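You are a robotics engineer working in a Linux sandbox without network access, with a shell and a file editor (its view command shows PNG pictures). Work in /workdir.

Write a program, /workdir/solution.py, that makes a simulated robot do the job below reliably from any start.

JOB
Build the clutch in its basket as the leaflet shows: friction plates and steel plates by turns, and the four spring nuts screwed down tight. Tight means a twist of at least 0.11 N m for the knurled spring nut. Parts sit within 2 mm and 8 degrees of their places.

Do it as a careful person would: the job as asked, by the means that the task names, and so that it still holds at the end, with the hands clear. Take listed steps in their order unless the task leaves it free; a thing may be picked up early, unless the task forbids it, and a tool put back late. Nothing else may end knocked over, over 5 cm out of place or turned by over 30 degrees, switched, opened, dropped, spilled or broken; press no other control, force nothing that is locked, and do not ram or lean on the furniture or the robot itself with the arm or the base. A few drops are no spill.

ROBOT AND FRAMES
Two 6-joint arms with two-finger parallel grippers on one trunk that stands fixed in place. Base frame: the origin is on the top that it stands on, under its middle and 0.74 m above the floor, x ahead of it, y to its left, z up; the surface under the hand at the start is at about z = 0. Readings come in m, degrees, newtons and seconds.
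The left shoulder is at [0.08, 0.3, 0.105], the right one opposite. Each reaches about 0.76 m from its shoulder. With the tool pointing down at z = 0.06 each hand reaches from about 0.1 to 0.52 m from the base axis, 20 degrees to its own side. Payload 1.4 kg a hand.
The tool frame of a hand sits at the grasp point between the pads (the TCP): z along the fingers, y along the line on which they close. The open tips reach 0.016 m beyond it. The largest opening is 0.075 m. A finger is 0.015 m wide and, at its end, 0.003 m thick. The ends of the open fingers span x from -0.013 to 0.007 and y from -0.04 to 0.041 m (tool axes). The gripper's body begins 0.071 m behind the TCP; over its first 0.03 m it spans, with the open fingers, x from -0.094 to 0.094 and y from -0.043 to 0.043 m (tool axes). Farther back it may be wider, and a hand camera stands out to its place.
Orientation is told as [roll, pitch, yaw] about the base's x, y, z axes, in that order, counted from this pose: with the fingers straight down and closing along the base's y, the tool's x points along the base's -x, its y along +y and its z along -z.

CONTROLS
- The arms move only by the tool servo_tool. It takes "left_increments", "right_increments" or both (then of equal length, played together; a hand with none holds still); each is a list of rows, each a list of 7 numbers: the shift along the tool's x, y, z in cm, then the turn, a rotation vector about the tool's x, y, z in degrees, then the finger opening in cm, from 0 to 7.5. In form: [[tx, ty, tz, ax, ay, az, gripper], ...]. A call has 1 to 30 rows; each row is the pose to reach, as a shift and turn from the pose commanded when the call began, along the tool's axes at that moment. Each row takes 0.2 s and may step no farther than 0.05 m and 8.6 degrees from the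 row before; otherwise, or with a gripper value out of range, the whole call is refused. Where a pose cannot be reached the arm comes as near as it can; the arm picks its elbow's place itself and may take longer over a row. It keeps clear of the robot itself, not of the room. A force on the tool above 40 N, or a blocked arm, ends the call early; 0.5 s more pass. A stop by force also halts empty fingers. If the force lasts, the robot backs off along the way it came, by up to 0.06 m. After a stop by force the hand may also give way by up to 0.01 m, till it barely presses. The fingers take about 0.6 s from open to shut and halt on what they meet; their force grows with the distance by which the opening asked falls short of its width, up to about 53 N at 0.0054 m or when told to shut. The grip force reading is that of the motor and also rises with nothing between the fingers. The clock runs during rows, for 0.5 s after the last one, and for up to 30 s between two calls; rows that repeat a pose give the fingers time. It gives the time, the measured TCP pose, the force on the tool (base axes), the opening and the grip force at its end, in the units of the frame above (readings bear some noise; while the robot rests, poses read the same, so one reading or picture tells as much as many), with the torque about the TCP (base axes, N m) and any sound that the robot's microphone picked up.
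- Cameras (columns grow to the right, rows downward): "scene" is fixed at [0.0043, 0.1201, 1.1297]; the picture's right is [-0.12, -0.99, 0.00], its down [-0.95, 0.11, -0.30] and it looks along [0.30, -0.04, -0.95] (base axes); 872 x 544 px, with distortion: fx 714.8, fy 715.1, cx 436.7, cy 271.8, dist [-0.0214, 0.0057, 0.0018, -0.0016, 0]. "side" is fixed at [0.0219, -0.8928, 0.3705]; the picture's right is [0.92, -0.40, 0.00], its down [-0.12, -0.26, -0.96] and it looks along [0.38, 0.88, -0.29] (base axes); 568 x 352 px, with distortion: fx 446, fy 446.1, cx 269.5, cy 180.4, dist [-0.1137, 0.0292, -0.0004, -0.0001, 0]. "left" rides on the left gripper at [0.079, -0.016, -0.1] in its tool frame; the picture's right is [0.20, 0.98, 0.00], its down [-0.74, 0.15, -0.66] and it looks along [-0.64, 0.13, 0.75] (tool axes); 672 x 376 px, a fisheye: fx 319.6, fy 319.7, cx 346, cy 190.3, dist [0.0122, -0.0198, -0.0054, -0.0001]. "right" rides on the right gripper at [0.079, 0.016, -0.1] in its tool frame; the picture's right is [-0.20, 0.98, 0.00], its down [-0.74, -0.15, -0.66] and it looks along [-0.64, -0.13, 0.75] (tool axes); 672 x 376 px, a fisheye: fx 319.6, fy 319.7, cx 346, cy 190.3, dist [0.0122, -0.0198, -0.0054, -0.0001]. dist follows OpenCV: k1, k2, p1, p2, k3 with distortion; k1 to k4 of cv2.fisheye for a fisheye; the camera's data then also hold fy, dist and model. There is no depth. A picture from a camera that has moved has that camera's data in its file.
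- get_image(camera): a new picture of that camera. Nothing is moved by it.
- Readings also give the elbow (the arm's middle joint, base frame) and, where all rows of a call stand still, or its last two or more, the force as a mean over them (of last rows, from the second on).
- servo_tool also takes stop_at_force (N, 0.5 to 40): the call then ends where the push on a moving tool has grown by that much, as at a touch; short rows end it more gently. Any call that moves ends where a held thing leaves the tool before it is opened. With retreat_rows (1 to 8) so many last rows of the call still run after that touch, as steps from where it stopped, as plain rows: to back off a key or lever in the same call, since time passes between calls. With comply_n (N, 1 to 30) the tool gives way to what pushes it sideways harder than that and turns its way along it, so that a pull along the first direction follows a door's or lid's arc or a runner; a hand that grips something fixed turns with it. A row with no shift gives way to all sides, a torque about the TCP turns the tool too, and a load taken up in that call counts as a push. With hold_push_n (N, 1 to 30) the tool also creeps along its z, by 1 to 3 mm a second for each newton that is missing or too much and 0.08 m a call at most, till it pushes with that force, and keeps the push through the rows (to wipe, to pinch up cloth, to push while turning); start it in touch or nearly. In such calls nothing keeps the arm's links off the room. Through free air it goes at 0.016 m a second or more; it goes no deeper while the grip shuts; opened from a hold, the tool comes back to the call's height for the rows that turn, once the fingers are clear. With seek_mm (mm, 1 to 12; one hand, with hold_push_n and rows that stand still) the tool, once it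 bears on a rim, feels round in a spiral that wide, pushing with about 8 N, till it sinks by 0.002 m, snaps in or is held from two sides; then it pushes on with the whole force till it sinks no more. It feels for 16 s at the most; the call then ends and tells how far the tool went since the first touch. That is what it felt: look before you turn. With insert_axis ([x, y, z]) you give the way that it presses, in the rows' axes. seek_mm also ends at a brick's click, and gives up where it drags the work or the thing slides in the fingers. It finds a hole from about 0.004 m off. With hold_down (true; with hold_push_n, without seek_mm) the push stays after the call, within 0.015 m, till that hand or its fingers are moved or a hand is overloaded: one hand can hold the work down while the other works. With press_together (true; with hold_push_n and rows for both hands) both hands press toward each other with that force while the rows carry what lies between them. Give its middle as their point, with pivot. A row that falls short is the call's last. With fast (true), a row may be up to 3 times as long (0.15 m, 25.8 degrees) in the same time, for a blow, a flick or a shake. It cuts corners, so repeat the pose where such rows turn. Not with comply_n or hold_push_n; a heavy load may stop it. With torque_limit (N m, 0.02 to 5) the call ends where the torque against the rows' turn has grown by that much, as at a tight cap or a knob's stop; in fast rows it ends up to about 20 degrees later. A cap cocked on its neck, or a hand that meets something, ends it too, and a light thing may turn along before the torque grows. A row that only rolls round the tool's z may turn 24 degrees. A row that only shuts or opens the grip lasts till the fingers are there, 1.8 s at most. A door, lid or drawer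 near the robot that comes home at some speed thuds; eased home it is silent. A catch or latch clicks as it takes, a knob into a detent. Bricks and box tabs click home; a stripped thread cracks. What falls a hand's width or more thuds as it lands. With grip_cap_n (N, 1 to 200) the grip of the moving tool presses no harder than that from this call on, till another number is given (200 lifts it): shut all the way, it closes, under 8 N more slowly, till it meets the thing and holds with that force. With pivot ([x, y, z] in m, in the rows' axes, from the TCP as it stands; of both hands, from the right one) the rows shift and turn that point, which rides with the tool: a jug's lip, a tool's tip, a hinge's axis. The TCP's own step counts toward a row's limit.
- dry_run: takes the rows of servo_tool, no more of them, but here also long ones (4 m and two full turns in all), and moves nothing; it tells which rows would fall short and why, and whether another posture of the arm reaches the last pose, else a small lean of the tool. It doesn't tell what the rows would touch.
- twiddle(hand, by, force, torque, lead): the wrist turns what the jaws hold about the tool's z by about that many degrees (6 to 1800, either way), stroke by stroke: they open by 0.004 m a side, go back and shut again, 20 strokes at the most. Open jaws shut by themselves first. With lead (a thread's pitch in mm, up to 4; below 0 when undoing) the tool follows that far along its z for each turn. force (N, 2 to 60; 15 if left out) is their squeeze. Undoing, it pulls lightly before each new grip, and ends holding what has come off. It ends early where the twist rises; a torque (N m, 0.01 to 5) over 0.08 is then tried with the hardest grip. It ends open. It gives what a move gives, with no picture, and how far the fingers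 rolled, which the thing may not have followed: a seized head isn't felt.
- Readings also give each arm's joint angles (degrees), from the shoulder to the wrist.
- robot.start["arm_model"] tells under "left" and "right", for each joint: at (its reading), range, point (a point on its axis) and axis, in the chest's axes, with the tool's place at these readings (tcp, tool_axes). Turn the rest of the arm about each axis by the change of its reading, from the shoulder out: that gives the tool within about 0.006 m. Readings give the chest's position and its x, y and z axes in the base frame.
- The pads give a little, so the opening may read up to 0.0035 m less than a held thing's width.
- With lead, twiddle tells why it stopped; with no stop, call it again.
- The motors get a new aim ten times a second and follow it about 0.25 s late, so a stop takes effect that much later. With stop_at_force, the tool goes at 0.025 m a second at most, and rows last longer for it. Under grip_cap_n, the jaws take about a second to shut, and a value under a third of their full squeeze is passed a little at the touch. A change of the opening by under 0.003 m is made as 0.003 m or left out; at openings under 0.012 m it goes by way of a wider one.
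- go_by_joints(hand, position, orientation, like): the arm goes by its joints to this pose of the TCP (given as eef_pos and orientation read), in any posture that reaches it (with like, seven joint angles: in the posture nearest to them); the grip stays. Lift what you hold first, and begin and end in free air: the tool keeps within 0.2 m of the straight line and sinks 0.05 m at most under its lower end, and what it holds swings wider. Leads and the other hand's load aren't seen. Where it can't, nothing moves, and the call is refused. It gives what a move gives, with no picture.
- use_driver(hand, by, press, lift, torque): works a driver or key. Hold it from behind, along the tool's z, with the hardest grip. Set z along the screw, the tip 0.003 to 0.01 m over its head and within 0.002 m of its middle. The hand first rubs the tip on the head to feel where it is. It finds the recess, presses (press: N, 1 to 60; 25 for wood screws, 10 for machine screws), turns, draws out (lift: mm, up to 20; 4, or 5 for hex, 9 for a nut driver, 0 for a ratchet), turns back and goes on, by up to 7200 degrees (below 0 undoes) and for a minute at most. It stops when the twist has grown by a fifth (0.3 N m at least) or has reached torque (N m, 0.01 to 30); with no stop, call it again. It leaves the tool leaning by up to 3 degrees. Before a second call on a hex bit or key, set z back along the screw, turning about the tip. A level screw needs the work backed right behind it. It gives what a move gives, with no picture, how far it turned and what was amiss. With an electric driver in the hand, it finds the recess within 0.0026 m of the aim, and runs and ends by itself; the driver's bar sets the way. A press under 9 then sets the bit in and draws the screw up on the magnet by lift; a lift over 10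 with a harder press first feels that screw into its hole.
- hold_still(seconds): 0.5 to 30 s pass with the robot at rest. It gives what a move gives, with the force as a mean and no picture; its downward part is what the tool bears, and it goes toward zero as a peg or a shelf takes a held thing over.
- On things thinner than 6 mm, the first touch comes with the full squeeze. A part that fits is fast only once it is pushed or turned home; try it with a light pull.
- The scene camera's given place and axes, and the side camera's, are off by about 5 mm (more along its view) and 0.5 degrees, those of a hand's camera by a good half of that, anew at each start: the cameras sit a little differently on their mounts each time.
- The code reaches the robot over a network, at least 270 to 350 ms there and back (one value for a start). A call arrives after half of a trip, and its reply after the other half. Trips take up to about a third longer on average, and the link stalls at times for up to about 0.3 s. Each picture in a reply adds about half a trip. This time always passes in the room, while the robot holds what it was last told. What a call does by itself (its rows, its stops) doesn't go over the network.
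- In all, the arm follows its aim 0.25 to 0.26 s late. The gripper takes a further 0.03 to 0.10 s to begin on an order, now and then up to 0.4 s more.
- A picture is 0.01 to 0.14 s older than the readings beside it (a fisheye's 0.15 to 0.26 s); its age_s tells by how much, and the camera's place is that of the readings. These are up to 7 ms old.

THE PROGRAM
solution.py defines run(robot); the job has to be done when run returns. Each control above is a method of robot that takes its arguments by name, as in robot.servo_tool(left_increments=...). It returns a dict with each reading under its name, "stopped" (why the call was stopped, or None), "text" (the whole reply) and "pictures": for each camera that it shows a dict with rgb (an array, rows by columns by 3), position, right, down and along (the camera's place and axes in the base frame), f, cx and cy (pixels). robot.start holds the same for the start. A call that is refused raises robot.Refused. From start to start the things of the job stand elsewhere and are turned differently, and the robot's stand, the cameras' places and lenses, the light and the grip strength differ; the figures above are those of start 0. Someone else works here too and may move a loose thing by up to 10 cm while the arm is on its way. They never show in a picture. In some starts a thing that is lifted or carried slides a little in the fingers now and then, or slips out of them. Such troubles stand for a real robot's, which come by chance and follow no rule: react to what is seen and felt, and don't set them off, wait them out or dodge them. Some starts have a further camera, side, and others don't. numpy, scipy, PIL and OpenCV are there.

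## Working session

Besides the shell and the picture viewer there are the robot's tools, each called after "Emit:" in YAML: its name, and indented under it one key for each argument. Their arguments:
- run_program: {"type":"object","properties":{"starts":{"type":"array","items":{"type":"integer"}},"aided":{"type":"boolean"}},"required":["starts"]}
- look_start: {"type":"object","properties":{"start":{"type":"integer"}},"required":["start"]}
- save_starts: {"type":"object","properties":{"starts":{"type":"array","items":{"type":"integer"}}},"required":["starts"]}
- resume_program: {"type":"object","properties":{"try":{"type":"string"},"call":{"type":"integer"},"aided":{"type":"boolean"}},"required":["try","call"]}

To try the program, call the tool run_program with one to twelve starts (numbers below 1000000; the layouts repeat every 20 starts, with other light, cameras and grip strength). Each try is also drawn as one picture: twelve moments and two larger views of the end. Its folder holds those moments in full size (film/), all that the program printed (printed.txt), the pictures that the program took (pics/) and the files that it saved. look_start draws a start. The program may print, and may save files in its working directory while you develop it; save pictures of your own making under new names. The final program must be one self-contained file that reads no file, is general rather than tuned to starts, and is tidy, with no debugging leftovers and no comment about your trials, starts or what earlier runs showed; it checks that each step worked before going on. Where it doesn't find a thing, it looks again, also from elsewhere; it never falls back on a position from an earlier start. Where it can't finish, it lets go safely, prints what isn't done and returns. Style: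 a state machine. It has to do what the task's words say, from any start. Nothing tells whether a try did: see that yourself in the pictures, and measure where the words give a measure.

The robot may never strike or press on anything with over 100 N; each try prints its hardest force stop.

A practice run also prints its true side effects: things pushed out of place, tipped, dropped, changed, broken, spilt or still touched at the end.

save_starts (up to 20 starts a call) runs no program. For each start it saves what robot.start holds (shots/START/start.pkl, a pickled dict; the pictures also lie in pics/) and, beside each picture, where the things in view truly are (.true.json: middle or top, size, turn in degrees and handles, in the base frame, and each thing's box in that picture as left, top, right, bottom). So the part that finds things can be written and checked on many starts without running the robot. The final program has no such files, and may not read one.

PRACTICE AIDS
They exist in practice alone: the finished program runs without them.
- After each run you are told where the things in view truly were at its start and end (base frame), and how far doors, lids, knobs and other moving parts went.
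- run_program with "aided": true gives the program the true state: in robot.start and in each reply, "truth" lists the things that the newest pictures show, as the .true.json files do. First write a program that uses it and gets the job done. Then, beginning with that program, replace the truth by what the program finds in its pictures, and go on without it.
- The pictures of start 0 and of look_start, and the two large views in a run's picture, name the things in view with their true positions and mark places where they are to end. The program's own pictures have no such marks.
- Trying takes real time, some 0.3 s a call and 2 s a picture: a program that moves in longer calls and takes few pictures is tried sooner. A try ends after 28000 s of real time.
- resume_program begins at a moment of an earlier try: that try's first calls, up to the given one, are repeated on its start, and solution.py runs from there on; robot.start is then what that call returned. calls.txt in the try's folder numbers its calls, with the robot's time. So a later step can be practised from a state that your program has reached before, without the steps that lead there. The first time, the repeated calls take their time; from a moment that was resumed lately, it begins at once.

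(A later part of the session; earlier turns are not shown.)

```bash
cd /workdir && wc -l src/* dev/* && cat src/a_geom.py src/b_shape.py
```

```text
    88 src/a_geom.py
   275 src/b_shape.py
   180 src/c_view.py
    58 src/d_hand.py
    66 src/d_kin.py
   121 src/e_arm.py
    27 src/f_calib.py
    87 src/g_world.py
   127 src/h_scene.py
   128 src/i_close.py
    90 src/i_learn.py
   152 src/j_plan.py
    92 src/k_clutch.py
   162 src/k_hand.py
   418 src/l_job.py
     9 dev/build.py
   155 dev/cal.pkl
    39 dev/cal1.py
    40 dev/cal2.py
    33 dev/ds.py
    20 dev/fing0.py
    54 dev/fing1.py
    43 dev/fing2.pkl
    43 dev/fing2.py
    16 dev/geo1.py
    30 dev/geo2.py
    49 dev/geofit.py
    38 dev/kin.py
    37 dev/lib0.py
    15 dev/mk.py
    14 dev/mont.py
    23 dev/obs1.py
     0 dev/obs_003_start0.pkl
    46 dev/obs_004_start5.pkl
   117 dev/obs_005_start5.pkl
     1 dev/par.pkl
    61 dev/shapes0.py
    26 dev/show.py
    59 dev/small.py
     7 dev/st.py
   108 dev/trace.py
    24 dev/tsmall.py
   136 dev/v0.py
    23 dev/x1.py
    25 dev/x2.py
    44 dev/x3.py
    24 dev/x4.py
  3430 total
import cv2
import numpy as np
from scipy.spatial.transform import Rotation as Rot

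DEG = np.pi / 180
X, Y, Z = np.eye(3)
DOWN = np.diag([-1.0, 1.0, -1.0])  # the tool's axes with the fingers straight down


class Trouble(Exception):
    """A step did not go as it should."""


# ---------------------------------------------------------------- geometry
# Lengths are in mm, angles in radians, poses are 4 x 4 matrices or stacks of them.

def frame(R=np.eye(3), p=(0, 0, 0)):
    R, p = np.asarray(R, float), np.asarray(p, float)
    T = np.zeros(np.broadcast_shapes(R.shape[:-2], p.shape[:-1]) + (4, 4))
    T[..., :3, :3], T[..., :3, 3], T[..., 3, 3] = R, p, 1
    return T


def rotation(vector):
    vector = np.asarray(vector, float)
    return Rot.from_rotvec(vector.reshape(-1, 3)).as_matrix().reshape(vector.shape + (3,))


def about(axis, angle):
    return rotation(np.asarray(angle, float)[..., None] * axis)


def level(x=0.0, y=0.0, z=0.0, yaw=0.0):
    return frame(about(Z, yaw), np.stack(np.broadcast_arrays(x, y, z), -1))


def inv(T):
    R = np.swapaxes(T[..., :3, :3], -1, -2)
    return frame(R, -(R @ T[..., :3, 3:])[..., 0])


def carry(T, points):
    return points @ np.swapaxes(T[..., :3, :3], -1, -2) + T[..., None, :3, 3]


def from_twist(d):
    return frame(rotation(d[..., 3:]), d[..., :3])


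def to_twist(T):
    turn = Rot.from_matrix(T[..., :3, :3].reshape(-1, 3, 3)).as_rotvec()
    return np.concatenate([T[..., :3, 3], turn.reshape(T.shape[:-2] + (3,))], -1)


def shifted(T, by):
    return frame(p=by) @ T


def between(A, B, share):
    """Poses on the straight way from A to B."""
    return A @ from_twist(np.asarray(share, float)[..., None] * to_twist(inv(A) @ B))


def norm(v):
    return np.linalg.norm(v, axis=-1)


def unit(v):
    return v / (norm(v)[..., None] + 1e-12)


def wrap(angle, period=2 * np.pi):
    return (angle + period / 2) % period - period / 2


def yaw_of(T):
    return np.arctan2(T[..., 1, 0] - T[..., 0, 1], T[..., 0, 0] + T[..., 1, 1])


def tilt_of(T):
    return np.arccos(np.clip(T[..., 2, 2], -1, 1))


def tipped(axis):
    """The shortest rotation that takes z to this axis."""
    normal = np.cross(Z, axis)
    normal = np.where(norm(normal)[..., None] < 1e-9, X, unit(normal))
    return rotation(normal * np.arccos(np.clip(unit(axis)[..., 2:], -1, 1)))
from a_geom import *


# ---------------------------------------------------------------- shapes

class Shape:
    """A thing's edges, to look for in pictures, and its solids, which hide and obstruct."""

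    def __init__(self):
        self.points, self.tangents = np.zeros((0, 3)), np.zeros((0, 3))
        self.walls, self.blocks = [], []
        self.tubes = np.zeros((0, 9))

    def add(self, points, tangents):
        self.points = np.vstack([self.points, points])
        self.tangents = np.vstack([self.tangents, unit(np.broadcast_to(tangents, points.shape))])

    def line(self, a, b, count, turn=0.0):
        a, b = np.array([a, b], float) @ about(Z, turn * DEG).T
        self.add(a + (b - a) * (np.arange(count)[:, None] + 0.5) / count, b - a)

    def ring(self, radius, z, count, centre=(0, 0), span=(0, 360)):
        R = about(Z, (span[0] + (span[1] - span[0]) * (np.arange(count) + 0.5) / count) * DEG)
        self.add(R[..., 0] * radius + [*centre, z], R[..., 1])

    def wall(self, radius, low, high, count, centre=(0, 0)):
        """The outline of an upright cylinder, which depends on the viewpoint."""
        self.walls.append((radius, low, high, count, np.array(centre, float)))

    def tube(self, inner, outer, low, high, centre=(0, 0), teeth=(0, 0, 0)):
        """teeth: their number, the angle of the first and their half width (below 0 for gaps)."""
        self.tubes = np.vstack([self.tubes, [*centre, inner, outer, low, high, teeth[0], teeth[1] * DEG, teeth[2]]])

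    def block(self, middle, half):
        self.blocks.append((np.array(middle, float), np.array(half, float)))

    def join(self, other, at):
        """Takes over another shape's solids, and those of its edges that show a turn about z."""
        points = other.points + at
        telling = np.abs((other.tangents * unit(np.cross(Z, points))).sum(1)) < 0.9
        self.add(points[telling], other.tangents[telling])
        self.walls += [(radius, low + at[2], high + at[2], count, centre + at[:2])
                       for radius, low, high, count, centre in other.walls if norm(centre + at[:2]) > 1]
        self.tubes = np.vstack([self.tubes, other.tubes + [*at[:2], 0, 0, at[2], at[2], 0, 0, 0]])

    def edges(self, eye):
        points, tangents = [self.points], [self.tangents]
        for radius, low, high, count, centre in self.walls:
            way = eye[:2] - centre
            if norm(way) > radius * 1.2:
                for sign in (1, -1):
                    angle = np.arctan2(way[1], way[0]) + sign * np.arccos(radius / norm(way))
                    foot = np.r_[centre + radius * np.array([np.cos(angle), np.sin(angle)]), low]
                    points.append(foot + Z * (high - low) * (np.arange(count)[:, None] + 0.5) / count)
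                    tangents.append(np.tile(Z, (count, 1)))
        return np.vstack(points), np.vstack(tangents)

    @staticmethod
    def off_teeth(tube, x, y):
        count, first, half = tube[6:9]
        aside = np.hypot(x, y) * np.abs(np.sin(wrap(np.arctan2(y, x) - first, 2 * np.pi / count)))
        return np.sign(half) * aside - half

    def hides(self, points, eye, skin=0.3):
        hidden = np.zeros(len(points), bool)
        way = eye - points
        flat = (way[:, :2] ** 2).sum(1) + 1e-9
        for tube in self.tubes:
            start = points[:, :2] - tube[:2]
            nearest = -(start * way[:, :2]).sum(1) / flat
            miss = ((start + nearest[:, None] * way[:, :2]) ** 2).sum(1)
            inner, outer = (np.sqrt(np.maximum(r ** 2 - miss, 0) / flat)
                            for r in (tube[2] + skin * (tube[2] > 0), tube[3] - skin))
            ends = np.sort((tube[4:6, None] + [[skin], [-skin]] - points[:, 2]) / (way[:, 2] + 1e-9), 0)
            low = np.maximum(np.maximum(ends[0], 0), nearest - outer)
            high = np.minimum(np.minimum(ends[1], 1), nearest + outer)
            for enter, leave in ((low, np.minimum(high, nearest - inner)), (np.maximum(low, nearest + inner), high)):
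                hit = leave > enter
                if tube[6] and hit.any():
                    at = start[hit] + np.linspace(enter[hit], leave[hit], 4)[..., None] * way[hit, :2]
                    hit[hit] = (self.off_teeth(tube, at[..., 0], at[..., 1]) < -skin).any(0)
                hidden |= hit
        return hidden

    def distance(self, points):
        """How far points lie outside the solids; below 0 inside."""
        def join(*gaps):
            return np.sqrt(sum(np.maximum(gap, 0) ** 2 for gap in gaps)) + np.minimum(np.maximum.reduce(gaps), 0)

        least = np.full(points.shape[:-1], np.inf)
        for tube in self.tubes:
            x, y = points[..., 0] - tube[0], points[..., 1] - tube[1]
            radius = np.hypot(x, y)
            gaps = [np.maximum(radius - tube[3], tube[2] - radius) if tube[2] else radius - tube[3],
                    np.maximum(points[..., 2] - tube[5], tube[4] - points[..., 2])]
            if tube[6]:
                gaps.append(self.off_teeth(tube, x, y))
            least = np.minimum(least, join(*gaps))
        for middle, half in self.blocks:
            least = np.minimum(least, join(*np.moveaxis(np.abs(points - middle) - half, -1, 0)))
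        return least


def around(radius, first, count):
    return about(Z, (first + np.arange(count) * 360 / count) * DEG)[:, :2, 0] * radius


POSTS = around(29.05, 45, 4)


def basket_shape():
    s = Shape()
    for turn in range(0, 360, 90):
        s.line((75, -75, 8.5), (75, 75, 8.5), 24, turn)
    for bolt in around(84.85, 45, 4):
        s.ring(5.95, 12.9, 10, bolt)
        s.tube(0, 6, 0, 13, bolt)
    s.ring(61.05, 27.1, 60)
    for turn in range(0, 360, 60):
        for radius, z, gap in ((61.1, 70, 9.1), (58, 70, 9.1), (54.95, 66.9, 7.4), (54.95, 32, 7.4)):
            end, slot = np.arcsin(np.array([gap, 7.4]) / radius) / DEG
            angles = np.array([end, 20 + slot / 3, 40 - slot / 3, 60 - end])
            corners = about(Z, angles * DEG)[..., 0] * radius + Z * z
            for a, b in zip(corners, corners[1:]):
                s.line(a, b, 4, turn)
        for y in (-7.4, 7.4):
            for x in (60.65, 54.45):
                s.line((x, y, 34), (x, y, 65), 8, turn)
    s.wall(8.5, 32, 66, 10)
    s.ring(6.5, 69, 16)
    s.ring(8.5, 32, 16)
    s.block((0, 0, 5), (75, 75, 5))
    s.tube(0, 61.05, 0, 32)
    s.tube(0, 68, 14, 24)
    s.tube(55.2, 60.8, 0, 66.9, teeth=(6, 0, -7.6))
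    s.tube(58, 60.8, 66, 70, teeth=(6, 0, -9.1))
    s.tube(0, 8.5, 0, 66)
    s.tube(0, 6.5, 65, 69)
    return s


def hub_shape():
    s = Shape()
    s.ring(53, 4.4, 80)
    for turn in range(15, 360, 30):
        for y in (-5.7, 5.7):
            s.line((40.95, y, 5.4), (40.95, y, 20), 5, turn)
        s.line((40.95, -5.7, 4.4), (40.95, 5.7, 4.4), 3, turn)
        s.ring(37.65, 25.4, 3, span=(turn + 9, turn + 21))
    s.ring(13, 36.2, 30)
    s.ring(8.7, 36.2, 24)
    s.ring(13, 25.4, 24)
    s.wall(13, 25.4, 36.2, 3)
    for post in POSTS:
        s.wall(4.94, 25.4, 55, 10, post)
        s.ring(4.94, 56.5, 10, post)
        s.ring(4.94, 25.4, 10, post)
        s.wall(2.55, 56.5, 62, 4, post)
        s.ring(1.55, 64, 6, post)
        s.tube(0, 4.94, 25, 56.5, post)
        s.tube(0, 2.55, 56, 63, post)
    s.tube(0, 53, 0, 4.4)
    s.tube(0, 37.65, 0, 25.4)
    s.tube(37, 40.95, 0, 21, teeth=(12, 15, 5.7))
    s.tube(8.7, 13, 25, 36.2)
    return s


def friction_shape():
    s = Shape()
    for turn in range(0, 360, 60):
        s.ring(53.3, 3, 14, span=(turn + 8, turn + 52))
        s.line((60, -6.5, 3), (60, 6.5, 3), 4, turn)
        for y in (-6.5, 6.5):
            s.line((52.3, y, 3), (60, y, 3), 3, turn)
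    s.ring(42.3, 3, 80)
    s.tube(42.3, 53.3, 0, 3)
    s.tube(53, 60, 0, 3, teeth=(6, 0, 6.5))
    return s


def steel_shape():
    s = Shape()
    s.ring(53, 2, 100)
    for turn in range(0, 360, 30):
        s.ring(41.9, 2, 5, span=(turn + 7, turn + 23))
        s.line((38.35, -3.35, 2), (38.35, 3.35, 2), 3, turn)
        for y in (-3.35, 3.35):
            s.line((41.4, y, 2), (38.85, y, 2), 2, turn)
    s.tube(41.9, 53, 0, 2)
    s.tube(38.35, 42, 0, 2, teeth=(12, 0, 3.35))
    return s


def pressure_shape():
    s = Shape()
    s.ring(53, 7.9, 100)
    s.ring(53, 0, 100)
    s.ring(17.6, 24, 30)
    s.ring(14.3, 24, 30)
    s.ring(17.6, 7.9, 30)
    s.ring(14.3, 18, 24)
    s.wall(17.6, 7.9, 24, 5)
    for post in POSTS:
        s.ring(5.5, 7.9, 14, post)
    s.tube(0, 53, 0, 7.9)
    s.tube(14.3, 17.6, 7, 24)
    s.tube(0, 17.6, 7, 18)
    return s


def bush_shape(inner, outer, half, marks=(), rounded=0.0, sunk=0.0):
    """A round part with a bore, the same way up or down; its origin is its middle."""
    s = Shape()
    for side in (1, -1):
        s.ring(outer - 0.2 * rounded, side * (half - rounded), 36)
        s.ring(inner, side * (half - rounded - sunk), 12 + int(inner * 1.5))
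        for radius in marks:
            s.ring(radius, side * half, 12 + int(radius * 1.5))
    s.wall(outer - 0.2 * rounded, rounded - half, half - rounded, int(half))
    s.tube(inner - 0.3 + sunk, outer, -half + 0.8 * rounded, half - 0.8 * rounded)
    return s


def pin_shape():
    s = Shape()
    s.ring(7.3, 11.1, 28)
    s.ring(7.3, 0, 28)
    s.ring(3.4, -13, 14)
    s.wall(7.3, 0, 11.1, 8)
    s.wall(3.4, -13, 0, 8)
    s.tube(0, 7.4, 0, 11.2)
    s.tube(0, 3.4, -13, 1)
    return s


PITCH = 144.0  # between the plates on a tray
TRAY_TOP, RAIL_TOP = 9.0, 17.0


def tray_shape(side):
    """The origin lies amid the four pairs of rails; side is 1 for the left tray and -1 for the right."""
    s = Shape()
    corners = np.array([[139, 139, TRAY_TOP], [139, -195, TRAY_TOP], [-139, -195, TRAY_TOP], [-139, 139, TRAY_TOP]])
    for a, b in zip(corners * [1, side, 1], np.roll(corners, 1, 0) * [1, side, 1]):
        s.line(a, b, 40)
    s.block((0, -28 * side, 0), (139, 167, TRAY_TOP))
    return s


def fittings_shape(side):
    """The rails on a tray, with the pegs for the springs or the socket for the pin."""
    s = Shape()
    for x in (-PITCH / 2, PITCH / 2):
        for y in np.add.outer([-PITCH / 2, PITCH / 2], [-29, 29]).flat:
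            s.block((x, y, 0), (57, 4, RAIL_TOP))
            for edge in (y - 4, y + 4):
                s.line((x - 57, edge, RAIL_TOP), (x + 57, edge, RAIL_TOP), 10)
    for x, y, radius, top in [(-115 + 46 * k, -168, 4.5, 23) for k in range(4)] if side > 0 else [(121, 172, 8, 30)]:
        s.tube(0, radius, 0, top, (x, y))
        s.ring(radius, top, 12, (x, y))
    return s


LEAFLET_LEAN = 30 * DEG


def leaflet_shape():
    """The card's face, with z up along it from the middle of its foot, and what stands behind it."""
    s = Shape()
    s.line((0, -210, 0), (0, 210, 0), 80)
    for y in (-210, 210):
        s.line((0, y, 0), (0, y, 297), 40)
    s.block((90, 0, 148.5), (90, 210, 148.5))
    return s
```

```bash
cd /workdir && cat src/c_view.py src/d_hand.py src/d_kin.py
```

```text
from b_shape import *


# ---------------------------------------------------------------- fitting shapes to pictures

WOOD = np.array([0.17, 0.32])  # its usual log ratios of red to green and of green to blue


def camera_frame(picture):
    axes = np.array([picture["right"], picture["down"], picture["along"]]).T
    return frame(Rot.from_matrix(axes).as_matrix(), np.array(picture["position"]) * 1000)


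class View:
    """A picture with its lens, the camera's pose and the pixels that may be used."""

    def __init__(self, picture):
        self.rgb = picture["rgb"]
        self.size = np.array(self.rgb.shape[1::-1])
        self.focal = np.array([picture["f"], picture.get("fy", picture["f"])])
        self.centre = np.array([picture["cx"], picture["cy"]])
        self.dist = np.array(picture.get("dist", [0.0] * 5), float)
        self.fisheye = picture.get("model") == "fisheye"
        self.pose = camera_frame(picture)
        self.tone = cv2.GaussianBlur(np.sqrt(self.rgb.astype(np.float32) + 10) * 22, (0, 0), 0.6)
        self.free = np.ones(self.rgb.shape[:2], np.uint8)
        self.directions = self.colours = None

    def lens(self, points):
        """Pixels of points that are given in the camera's frame."""
        d, flat = self.dist, points[..., :2]
        if self.fisheye:
            radius = norm(flat) + 1e-9
            angle = np.arctan2(radius, points[..., 2])
            square = np.minimum(angle ** 2, 2)
            flat = flat * (angle * np.polyval([d[3], d[2], d[1], d[0], 1], square) / radius)[..., None]
        else:
            flat = flat / np.maximum(points[..., 2:], 1)
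            square = np.minimum((flat ** 2).sum(-1, keepdims=True), 1)
            flat = flat * (np.polyval([d[4], d[1], d[0], 1], square) + 2 * flat @ d[[3, 2], None]) + square * d[[3, 2]]
        return flat * self.focal + self.centre

    def pixels(self, points):
        return self.lens((points - self.pose[:3, 3]) @ self.pose[:3, :3])

    def rays(self, pixels):
        pixels = np.reshape(pixels, (-1, 1, 2)).astype(float)
        K = np.r_[np.c_[np.diag(self.focal), self.centre], [Z]]
        flat = (cv2.fisheye.undistortPoints if self.fisheye else cv2.undistortPoints)(pixels, K, self.dist)
        return unit(np.c_[flat.reshape(-1, 2), np.ones(len(pixels))]) @ self.pose[:3, :3].T

    def ground(self, pixels, z):
        """Where the rays through these pixels meet the height z."""
        rays = self.rays(pixels)
        return self.pose[:3, 3] + rays * (z - self.pose[2, 3]) / np.minimum(rays[:, 2:], -1e-3)

    def usable(self, pixels):
        column, row = np.moveaxis(np.clip(pixels.round().astype(int), 0, self.size - 1), -1, 0)
        return (self.free[row, column] > 0) & ((pixels > 4) & (pixels < self.size - 5)).all(-1)

    def cover(self, pixels, grow=7):
        hull = cv2.convexHull(pixels.round().astype(np.int32))
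        cv2.fillConvexPoly(self.free, hull, 0)
        cv2.polylines(self.free, [hull], True, 0, grow)

    def colour(self, name):
        """How much each pixel looks like this colour, 0 to 1; hues count from that of the wood."""
        def ramp(value, low, high):
            return np.clip((value - low) / (high - low), 0, 1)

        if self.colours is None:
            logs = np.log(cv2.GaussianBlur(self.rgb.astype(np.float32), (0, 0), 0.7) + 6)
            hue = logs[..., :2] - logs[..., 1:]
            wood = (self.free > 0) & (norm(hue - WOOD) < 0.2)
            hue -= np.median(hue[wood], 0) if wood.sum() > 5000 else np.float32(WOOD)
            wood = (norm(hue) < 0.11).astype(np.float32)[..., None]
            hue -= cv2.blur(hue * wood, (61, 61)) / (cv2.blur(wood, (61, 61))[..., None] + 0.05)
            red, yellow = hue[..., 0], hue[..., 1]
            self.colours = {"grey": ramp(-red - yellow, 0.1, 0.3), "blue": ramp(-red - yellow, 0.6, 0.9),
                            "brass": ramp(yellow - red / 2, 0.12, 0.34) * ramp(red, 0.35, 0.25),
                            "brown": ramp(red - yellow / 3, 0.05, 0.15) * ramp(red, 0.6, 0.4),
                            "red": ramp(red, 0.4, 0.7) * ramp(yellow, 0.25, 0.1)}
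        return self.colours[name] * self.free

    def outline(self, shape, T, others=()):
        """The shape's edge points that this picture shows, with their tangents."""
        eye = carry(inv(T), self.pose[None, :3, 3])[0]
        points, tangents = shape.edges(eye)
        world = carry(T, points)
        keep = self.usable(self.pixels(world)) & (norm(np.cross(tangents, unit(eye - points))) > 0.3)
        keep[keep] = ~shape.hides(points[keep], eye)
        for other, place in others:
            local = carry(inv(place), np.vstack([self.pose[:3, 3], world[keep]]))
            keep[keep] = ~other.hides(local[1:], local[0])
        return points[keep], tangents[keep]

    def normals(self, T, points, tangents):
        """Pixels of edge points, the edge's normal there, and its shift per twist of the shape."""
        near = self.pixels(carry(T, points + 0.01 * np.r_[[0 * X], np.eye(3)][:, None]))
        slope = np.moveaxis(near[1:] - near[0], 0, 1) / 0.01
        normals = unit((tangents[:, None] @ slope)[:, 0, ::-1] * [-1, 1])
        shift = (slope @ normals[..., None])[..., 0]
        return near[0], normals, np.c_[shift, np.cross(points, shift)]

    def nearest_edges(self, pixels, normals, reach):
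        """The distance along each normal to the best edge within reach, and its strength."""
        steps = np.arange(-np.ceil(reach) - 2, np.ceil(reach) + 2.1, 0.5)
        profile = 0
        for aside in (-1, 0, 1):
            at = (pixels + aside * normals[:, ::-1] * [1, -1])[:, None] + normals[:, None] * steps[:, None]
            profile = profile + cv2.remap(self.tone, at.astype(np.float32), None, cv2.INTER_CUBIC,
                                          borderMode=cv2.BORDER_REPLICATE) / 3
        slope = norm(profile[:, 2:] - profile[:, :-2])
        before, here, after = slope[:, :-2], slope[:, 1:-1], slope[:, 2:]
        offset = steps[2:-2] + 0.25 * (before - after) / np.minimum(before - 2 * here + after, -1e-6)
        peak = (here >= before) & (here > after) & (np.abs(offset) <= reach)
        offset, strength = offset * peak, here ** 2 / (here ** 2 + 100) * peak
        best = np.arange(len(pixels)), (strength * np.exp(-(offset / reach) ** 2)).argmax(1)
        return offset[best], strength[best]

    def agreement(self, pixels, normals):
        """How well the picture has edges with these normals at these pixels, on average."""
        if self.directions is None:
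            smooth = cv2.GaussianBlur(self.tone, (0, 0), 0.8)
            gx, gy = cv2.Sobel(smooth, cv2.CV_32F, 1, 0) / 8, cv2.Sobel(smooth, cv2.CV_32F, 0, 1) / 8
            xx, xy, yy = (gx * gx).sum(2), (gx * gy).sum(2), (gy * gy).sum(2)
            maps = np.array([cv2.GaussianBlur(((xx * c * c + 2 * xy * c * s + yy * s * s) / (xx + yy + 25)) ** 2, (0, 0), 1.2)
                             for c, s in around(1, 0, 16)[:8].astype(np.float32)])
            self.directions = (maps - maps.mean(0)) * self.free
        bins = np.round(np.arctan2(normals[:, 1], normals[:, 0]) / (np.pi / 8)).astype(int) % 8
        column, row = np.moveaxis(np.clip(pixels.round().astype(int), 0, self.size - 1), -1, 0)
        return self.directions[bins, row, column].mean(-1)

    def likeness(self, shape, T, others=()):
        """How well the picture's edges agree with a shape at this pose."""
        points, tangents = self.outline(shape, T, others)
        return self.agreement(*self.normals(T, points, tangents)[:2]) if len(points) >= 8 else 0.0


class Fit:
    def __init__(self, pose, score=0.0, information=None, count=0):
        self.pose, self.score, self.information, self.count = pose, score, information, count


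def fit(shape, T, views, spread, reaches=(6, 4, 3, 2, 2, 1.5, 1.5), others=()):
    """Draws a shape onto the edges of the pictures; spread: how far it may stray, as a twist."""
    start, prior = T, np.diag(np.asarray(spread, float) ** -2)
    for step, reach in enumerate(reaches):
        if step % 3 == 0:
            seen = [(view, *view.outline(shape, T, others)) for view in views]
            seen = [item for item in seen if len(item[1]) >= 8]
        if not seen:
            return Fit(T)
        found = []
        for view, points, tangents in seen:
            pixels, normals, slope = view.normals(T, points, tangents)
            found.append((slope, *view.nearest_edges(pixels, normals, reach)))
        slope, offset, strength = map(np.concatenate, zip(*found))
        strayed, change = to_twist(inv(start) @ T), np.zeros(6)
        for _ in range(4):
            weighed = slope.T * strength / (1 + ((offset - slope @ change) / (0.3 * reach)) ** 2)
            change = np.linalg.solve(weighed @ slope + prior, weighed @ offset - prior @ strayed)
        T = T @ from_twist(change)
    score = np.mean(strength * np.exp(-(offset - slope @ change) ** 2 / 0.8))
    return Fit(T, score, weighed @ slope, len(offset))


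def scan(shape, guesses, view, radius, step, others=(), keep=3):
    """Slides each guessed pose about on the level, and gives the best matches."""
    ticks = np.arange(-radius, radius + 0.01, step)
    shifts = np.stack(np.meshgrid(ticks, ticks, 0), -1).reshape(-1, 3)
    ranked = []
    for T in guesses:
        points, tangents = view.outline(shape, T, others)
        if len(points) >= 8:
            thin = max(1, len(points) // 120)
            normals = view.normals(T, points[::thin], tangents[::thin])[1]
            scores = view.agreement(view.pixels(carry(T, points[::thin]) + shifts[:, None]), normals)
            ranked.append((scores.max(), shifted(T, shifts[scores.argmax()])))
    return [T for _, T in sorted(ranked, key=lambda item: -item[0])[:keep]]
from c_view import *


# ---------------------------------------------------------------- the gripper, in the tool's frame

TIP = 15.5
FINGER = np.array([  # z, x of the far edge, thickness; the edge beside the camera is straight
    [TIP, -5.9, 2.5], [14.0, -7.3, 3.0], [-1.85, -22.5, 5.8], [-5.85, -26.3, 6.5], [-11.3, -30.6, 7.5],
    [-27.85, -43.7, 14.4], [-45.85, -60.0, 21.9], [-54.0, -70.0, 27.0], [-71.0, -90.0, 22.0]])
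FINGER_BACK = 5.7


def finger_slice(z, width, side):
    """The corners of a finger's cross-section: inner back, outer back, outer far, inner far."""
    far, thick = (np.interp(-z, -FINGER[:, 0], FINGER[:, k]) for k in (1, 2))
    inner, outer = side * (width / 2 - 0.1 + (16 - z) * 0.041), side * (width / 2 + thick)
    return np.array([[FINGER_BACK, inner, z], [FINGER_BACK, outer, z], [far, outer, z], [far, inner, z]])


def finger_outline(width, eye_y):
    s = Shape()
    for side in (1, -1):
        slices = [finger_slice(z, width, side) for z in FINGER[:7, 0]]
        for a, b in zip(slices, slices[1:]):
            s.line(a[1], b[1], 2 + int(a[0, 2] - b[0, 2]) // 3)
        s.line(slices[0][0] + side * 0.5 * Y, slices[0][1] - side * Y, 4)
        if width / 2 - side * eye_y > 7:
            for a, b in ((slices[0][0], slices[0][3]), (slices[0][3], slices[3][3]), (slices[3][3], slices[5][3])):
                s.line(a, b, 8)
        elif width / 2 - side * eye_y < -3:
            s.line(slices[0][0], slices[5][0], 12)
    return s


def cover_hand(view, eye, width):
    """Takes the gripper and the lens's dark corners out of a hand camera's picture."""
    view.free[:] = 0
    cv2.circle(view.free, view.centre.astype(int), int(1.02 * view.focal[0]), 1, -1)
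    for side in (1, -1):
        corners = [view.lens(carry(inv(eye), finger_slice(z, width, side))) for z in FINGER[:, 0]]
        for a, b in zip(corners, corners[1:]):
            view.cover(np.vstack([a, b]), 6)
    body = np.array([[x, y, z] for x in (-94, -40, 0) for y in np.linspace(-50, 50, 5) for z in (-63, -100)])
    view.cover(view.lens(carry(inv(eye), body)))


def hand_points(width):
    """Points on the fingers, and on the gripper's body, camera and wrist."""
    fingers = []
    for side in (1, -1):
        for z in (TIP, 11, 5, -2, -8, -14, -20, -30, -45, -60):
            a, b, c, d = finger_slice(z, width, side)
            share = np.linspace(0, 1, 3 if z > 8 else 5 if z > -5 else 7)[:, None]
            fingers += [b + (c - b) * share, a + (d - a) * share[[0, 1, -1]]]
    body = [[x, y, -68] for x in (-94, -70, -45, -20, 5) for y in (-45, -22, 0, 22, 45)]
    body += [[x, y, z] for x, z in ((-94, -130), (-80, -200), (-44, -240), (5, -200)) for y in (-40, 0, 40)]
    body += [[x, y, z] for x, z in ((66, -90), (96, -86), (108, -115)) for y in (-36, 0, 36)]
    return np.vstack(fingers), np.array(body, float)
from a_geom import *


# ---------------------------------------------------------------- kinematics

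class Chain:
    """One arm's joints: turn of the base, three pitches, the wrist's swing and its roll."""

    def __init__(self, model, chest):
        used = [0, 1, 3, 4, 5, 6]
        points = (np.array(model["point"])[used] + chest) * 1000
        axes = unit(np.array(model["axis"])[used])
        tool = frame(Rot.from_matrix(np.array(model["tool_axes"]).T).as_matrix(),
                     (np.array(model["tcp"]) + chest) * 1000)
        wrist = points[5] + axes[5] * ((points[4] - points[5]) @ axes[5])
        self.base = np.r_[points[0, :2], points[1, 2]]
        self.shoulder = norm(points[1] - self.base)
        self.links = norm(np.diff([*points[1:4], wrist], axis=0))
        self.hand = (tool[:3, 3] - wrist) @ tool[:3, :3]
        q = self.joints(tool)
        sign = np.sign((self.pose(q, axes=True)[2] * axes).sum(1))
        spans = (np.array(model["range"]) - np.array(model["at"])[:, None])[used] * DEG
        self.low, self.high = np.sort(q[:, None] + sign[:, None] * spans).T

    def pose(self, q, axes=False):
        """The tool's pose; with axes, also a point on each joint's axis and its direction."""
        turn = about(Z, q[..., 0])
        pitch = np.cumsum(q[..., 1:4], -1)
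        links = self.links[:, None] * np.stack([np.cos(pitch), 0 * pitch, -np.sin(pitch)], -1)
        plane = np.concatenate([0 * links[..., :1, :], np.cumsum(links, -2)], -2) + self.shoulder * X
        points = plane @ np.swapaxes(turn, -1, -2) + self.base
        fore = turn @ about(Y, pitch[..., 2] - np.pi / 2)
        R = fore @ about(X, q[..., 4]) @ about(Z, q[..., 5]) @ DOWN
        T = frame(R, points[..., 3, :] + R @ self.hand)
        if not axes:
            return T
        points = points[..., [0, 0, 1, 2, 3, 3], :]
        points[..., 0, :] = self.base
        side = turn[..., 1]
        return T, points, np.stack([turn[..., 2], side, side, side, fore[..., 0], -R[..., 2]], -2)

    def joints(self, T):
        """Joint angles for a pose, elbow up; out of reach, the arm comes out straight."""
        wrist = T[..., :3, 3] - T[..., :3, :3] @ self.hand - self.base
        turn = np.arctan2(wrist[..., 1], wrist[..., 0])
        M = about(Z, -turn) @ T[..., :3, :3] @ DOWN
        pitch = np.arctan2(M[..., 0, 2], M[..., 2, 2]) + np.pi / 2
        upper, lower, last = self.links
        out = norm(wrist[..., :2]) - self.shoulder - last * np.cos(pitch)
        drop = -wrist[..., 2] - last * np.sin(pitch)
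        elbow = np.arccos(np.clip((out ** 2 + drop ** 2 - upper ** 2 - lower ** 2) / (2 * upper * lower), -1, 1))
        lift = np.arctan2(drop, out) - np.arctan2(lower * np.sin(elbow), upper + lower * np.cos(elbow))
        return np.stack([turn, lift, elbow, pitch - lift - elbow, -np.arcsin(np.clip(M[..., 1, 2], -1, 1)),
                         np.arctan2(M[..., 1, 0], M[..., 1, 1])], -1)

    def weight(self, q):
        """The rough torque that the arm's own weight puts on each joint, N m."""
        T, points, axes = self.pose(q, axes=True)
        ends = np.concatenate([points[..., 1:5, :], T[..., None, :3, 3]], -2)
        middles = (ends[..., 1:, :] + ends[..., :-1, :]) / 2
        borne = np.triu(np.ones((4, 4)))[[0, 0, 1, 2, 3, 3]] * [1.5, 1.0, 0.5, 0.9]
        moment = borne @ middles - borne.sum(1)[:, None] * points
        return (np.cross(moment, -9.8e-3 * Z) * axes).sum(-1)

    def margin(self, q):
        return np.minimum(q - self.low, self.high - q).min(-1)
```

```bash
cd /workdir && cat src/e_arm.py src/f_calib.py src/g_world.py
```

```text
from c_view import *
from d_kin import *


# ---------------------------------------------------------------- moving an arm

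STICK = np.array([0.2, 0.52, 0.33, 0.2, 0.33, 0.26]) * DEG  # lag of a moving joint, from friction
ROW_SHIFT, ROW_TURN = 32.0, 7.0 * DEG
OPEN = 75.0


class Arm:
    """Takes true poses, and makes up for the errors of the readings and for the joints' friction.

    errors: shift and turn of the base (6), zero offsets (6) and give under weight (6) of the
    joints, shift of the fingers (3), shift and turn of the camera on its mount (6).
    """

    def __init__(self, robot, side):
        self.robot, self.side = robot, side
        self.sign = 1 if side == "left" else -1
        self.chain = Chain(robot.start["arm_model"][side], np.array(robot.start["chest position"]))
        self.errors = np.zeros(27)
        self.sag = np.zeros(6)
        self.grip = OPEN
        self.read(robot.start)
        self.mount = inv(self.chain.pose(self.q)) @ camera_frame(robot.start["pictures"][side])
        self.command, self.wanted, self.sure = None, self.q, False

    def read(self, reply):
        turn = Rot.from_euler("xyz", reply[self.side + "_orientation"], degrees=True).as_matrix()
        self.q = self.chain.joints(frame(turn @ DOWN, np.array(reply[self.side + "_eef_pos"]) * 1000))
        self.width = reply[self.side + "_gripper_width"] * 1000
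        self.reply = reply

    def footing(self, errors):
        return frame(p=self.chain.base) @ from_twist(errors[..., :6]) @ frame(p=-self.chain.base)

    def pose(self, q=None, errors=None):
        q = self.q if q is None else q
        errors = self.errors if errors is None else errors
        true = q + errors[..., 6:12] + errors[..., 12:18] * self.chain.weight(q)
        return self.footing(errors) @ self.chain.pose(true) @ frame(p=errors[..., 18:21])

    def eye(self, errors=None):
        """The camera's pose in the tool's frame."""
        return self.mount @ from_twist((self.errors if errors is None else errors)[..., 21:])

    def joints(self, T):
        true = self.chain.joints(inv(self.footing(self.errors)) @ T @ frame(p=-self.errors[18:21])) - self.errors[6:12]
        return true - self.errors[12:18] * self.chain.weight(true)

    def eased(self, T):
        """Leans the tool outward about its grasp point as far as the wrist and the elbow need."""
        for _ in range(6):
            q = self.joints(T)
            excess = np.maximum(q[..., 3] - self.chain.high[3] + 4 * DEG, 0.3 * (28 * DEG - q[..., 2])).clip(0)
            T = frame(rotation(-excess[..., None] * about(Z, q[..., 0])[..., 1]) @ T[..., :3, :3], T[..., :3, 3])
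        return T

    def strain(self, T):
        """What it costs to come near the joints' ends with a pose; infinite beyond them."""
        q = self.joints(T)
        margin = np.minimum(self.chain.margin(q), 0.4 * (q[..., 2] - 24 * DEG)) / DEG
        return np.where(margin > 2.5, np.maximum(8 - margin, 0) ** 2 / 60, np.inf)

    def rejoin(self):
        """Gives the arm a known command again; only in free air."""
        goal = self.eased(self.chain.pose(self.q))
        angles = Rot.from_matrix(goal[:3, :3] @ DOWN).as_euler("xyz", degrees=True)
        self.read(self.robot.go_by_joints(hand=self.side, position=(goal[:3, 3] / 1000).tolist(),
                                          orientation=angles.tolist()))
        self.command, self.wanted, self.sure = goal, self.chain.joints(goal), True

    def play(self, commands, **options):
        """Sends poses as rows; tells whether they all ran."""
        for first in range(0, len(commands), 30):
            part = commands[first:first + 30]
            steps = to_twist(inv(self.command) @ part)
            rows = np.c_[steps[:, :3] / 10, steps[:, 3:] / DEG, np.full(len(part), self.grip / 10)]
            self.read(self.robot.servo_tool(**{self.side + "_increments": rows.tolist()}, **options))
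            self.command = part[-1]
            lag = to_twist(inv(part[-1]) @ self.chain.pose(self.q))
            if self.reply["stopped"] or norm(lag[:3]) > 28 or norm(lag[3:]) > 6 * DEG:
                self.command, self.wanted = self.chain.pose(self.q), self.q
                self.sure = False
                return False
        return True

    def follow(self, path, free=True, pace=1.0, rest=2, **options):
        """Moves through true poses; in free air the lag that is left teaches the joints' sag."""
        before = self.q
        wanted = np.vstack([before, self.joints(np.reshape(path, (-1, 4, 4)))])
        poses = self.chain.pose(wanted)
        legs = to_twist(inv(poses[:-1]) @ poses[1:])
        length = np.r_[0, np.cumsum(np.maximum(norm(legs[:, :3]) / ROW_SHIFT, norm(legs[:, 3:]) / ROW_TURN) + 1e-6)]
        count = int(np.ceil(length[-1] / pace))
        marks = np.r_[0, 0.3, np.arange(1, count + 1), count + 0.5, count + 0.8] / (count + 0.8) * length[-1]
        wanted = np.stack([np.interp(marks, length, column) for column in wanted.T], 1)
        lead, leads = np.zeros(6), []
        for step in np.diff(wanted, axis=0):
            lead = np.clip(lead + step / (0.12 * DEG), -1, 1)
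            leads.append(lead)
        commands = np.clip(wanted[1:] + self.sag + STICK * leads, self.chain.low + 0.3 * DEG, self.chain.high - 0.3 * DEG)
        commands = np.vstack([commands] + [commands[-1]] * rest)
        if not self.play(self.chain.pose(commands), **options):
            return False
        self.wanted = wanted[-1]
        if free and rest:
            lag = commands[-1] - self.q
            moved = np.abs(self.q - before) > 0.15 * DEG
            self.sag = np.where(moved, self.sag + 0.6 * (lag - STICK * lead - self.sag),
                                np.clip(self.sag, lag - STICK, lag + STICK)).clip(-2.5 * DEG, 2.5 * DEG)
        return True

    def line(self, goal, **options):
        return self.follow(between(self.pose(), goal, np.linspace(0.2, 1, 5)), **options)

    def set_grip(self, opening, rows=4, **options):
        self.grip = float(np.clip(opening, 0, OPEN))
        return self.play(np.array([self.command] * rows), **options)
from d_hand import *
from e_arm import *


# ---------------------------------------------------------------- pictures from the hands

ERROR_SPREAD = np.r_[[8] * 3, [0.015] * 3, [0.05] * 6, [0.012] * 6, [1.5] * 3, [2.5] * 3, [0.004] * 3]
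LOOSE = np.r_[[10.0] * 3, [0.1] * 3]


def take_view(arm, picture):
    view = View(picture)
    view.arm, view.q, view.width = arm, arm.q, arm.width
    place_view(view)
    return view


def place_view(view):
    view.pose = view.arm.pose(view.q) @ view.arm.eye()
    view.directions = None
    cover_hand(view, view.arm.eye(), view.width)


def whitener(information, floor):
    """Scales a twist's residual by how well a fit knows it."""
    covariance = np.linalg.inv(information + 1e-3 * np.diag(LOOSE ** -2)) + np.diag(np.square(floor))
    return np.linalg.inv(np.linalg.cholesky(covariance))
from f_calib import *


# ---------------------------------------------------------------- the things on the bench

class Kind:
    """period: the turn that leaves it the same, 0 if round; rest: its origin's height when it stands."""

    def __init__(self, name, shape, colour=None, count=1, period=360, rest=0.0):
        self.name, self.shape, self.colour, self.count = name, shape, colour, count
        self.period, self.rest = period * DEG, rest
        rims = [(around(tube[3], 0, 12 if tube[3] < 20 else 24) + tube[:2], z) for tube in shape.tubes for z in tube[4:6]]
        hull = [np.insert(rim, 2, z, 1) for rim, z in rims]
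        signs = np.stack(np.meshgrid(*[(-1, 1)] * 3), -1).reshape(-1, 3)
        self.hull = np.vstack(hull + [middle + half * signs for middle, half in shape.blocks])
        self.size = norm(self.hull).max()
        self.radius = norm(self.hull[:, :2]).max()


BASKET = Kind("basket", basket_shape(), "grey", period=180)
HUB = Kind("hub", hub_shape(), "grey", period=90)
FRICTION = Kind("friction plate", friction_shape(), "brown", 4, 60)
STEEL = Kind("steel plate", steel_shape(), "grey", 3, 30)
PRESSURE = Kind("pressure plate", pressure_shape(), "red", period=90)
SPACER = Kind("spacer", bush_shape(9.6, 16, 4), "brass", 1, 0, 4)
BEARING = Kind("bearing", bush_shape(3.85, 12.9, 6, (6.4, 10.3)), "grey", 1, 0, 6)
PIN = Kind("pin", pin_shape(), "grey", 1, 0, 13)
SPRING = Kind("spring", bush_shape(5.85, 8, 11.25, rounded=1.2), "blue", 4, 0, 11.1)
NUT = Kind("nut", bush_shape(3.15, 9.8, 6, sunk=1.0), "brass", 4, 0, 6)
LEAFLET = Kind("leaflet", leaflet_shape())
TRAYS = {side: Kind("tray", tray_shape(side)) for side in (1, -1)}
FITTINGS = {side: Kind("fittings", fittings_shape(side)) for side in (1, -1)}
PLATES = FRICTION, STEEL
LARGE, SMALL = (HUB, PRESSURE, *PLATES), (SPRING, SPACER, NUT, BEARING, PIN)


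class Thing:
    """close: a hand's camera has measured it; seen: where the scene camera last had it."""

    def __init__(self, kind, pose):
        self.kind, self.pose = kind, pose
        self.close, self.seen = False, pose[:3, 3]

    @property
    def at(self):
        return self.pose[:3, 3]

    def distance(self, points):
        if self.kind in SMALL and not self.close:
            return np.maximum(norm((points - self.at)[..., :2]) - self.kind.size, points[..., 2] - TRAY_TOP - 2 * self.kind.size)
        return self.kind.shape.distance((points - self.at) @ self.pose[:3, :3])

    def bounds(self):
        if self.kind in SMALL:
            return self.at - 2 * self.kind.size, self.at + 2 * self.kind.size
        hull = carry(self.pose, self.kind.hull)
        return hull.min(0) - 1, hull.max(0) + 1


def gaps(things, points, reach, slack=0.0):
    """The least distance of each set of points from the bench and from each thing, up to reach."""
    found = [(points[..., 2] - slack).min(-1)]
    slack = np.broadcast_to(slack, points.shape[:-1])
    first, last = points.reshape(-1, 3).min(0), points.reshape(-1, 3).max(0)
    for thing in things:
        low, high = thing.bounds() + np.array([[-1], [1]]) * (reach + slack.max())
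        if (low < last).all() and (high > first).all():
            near = ((points > low) & (points < high)).all(-1)
            distances = np.full(near.shape, float(reach))
            distances[near] = thing.distance(points[near]) - slack[near]
            found.append(distances.min(-1))
    return np.minimum(found, reach)


def stands(arms):
    """The arms' feet and the camera's pole."""
    s = Shape()
    for arm in arms:
        s.tube(0, 50, 0, 400, arm.chain.base[:2])
        s.block((*arm.chain.base[:2], 0), (38, 103, 6))
    s.tube(0, 54, 0, 20)
    s.tube(0, 36, 0, 700)
    return Thing(Kind("stand", s), level())


def hiders(things):
    return [(thing.kind.shape, thing.pose) for thing in things]
```

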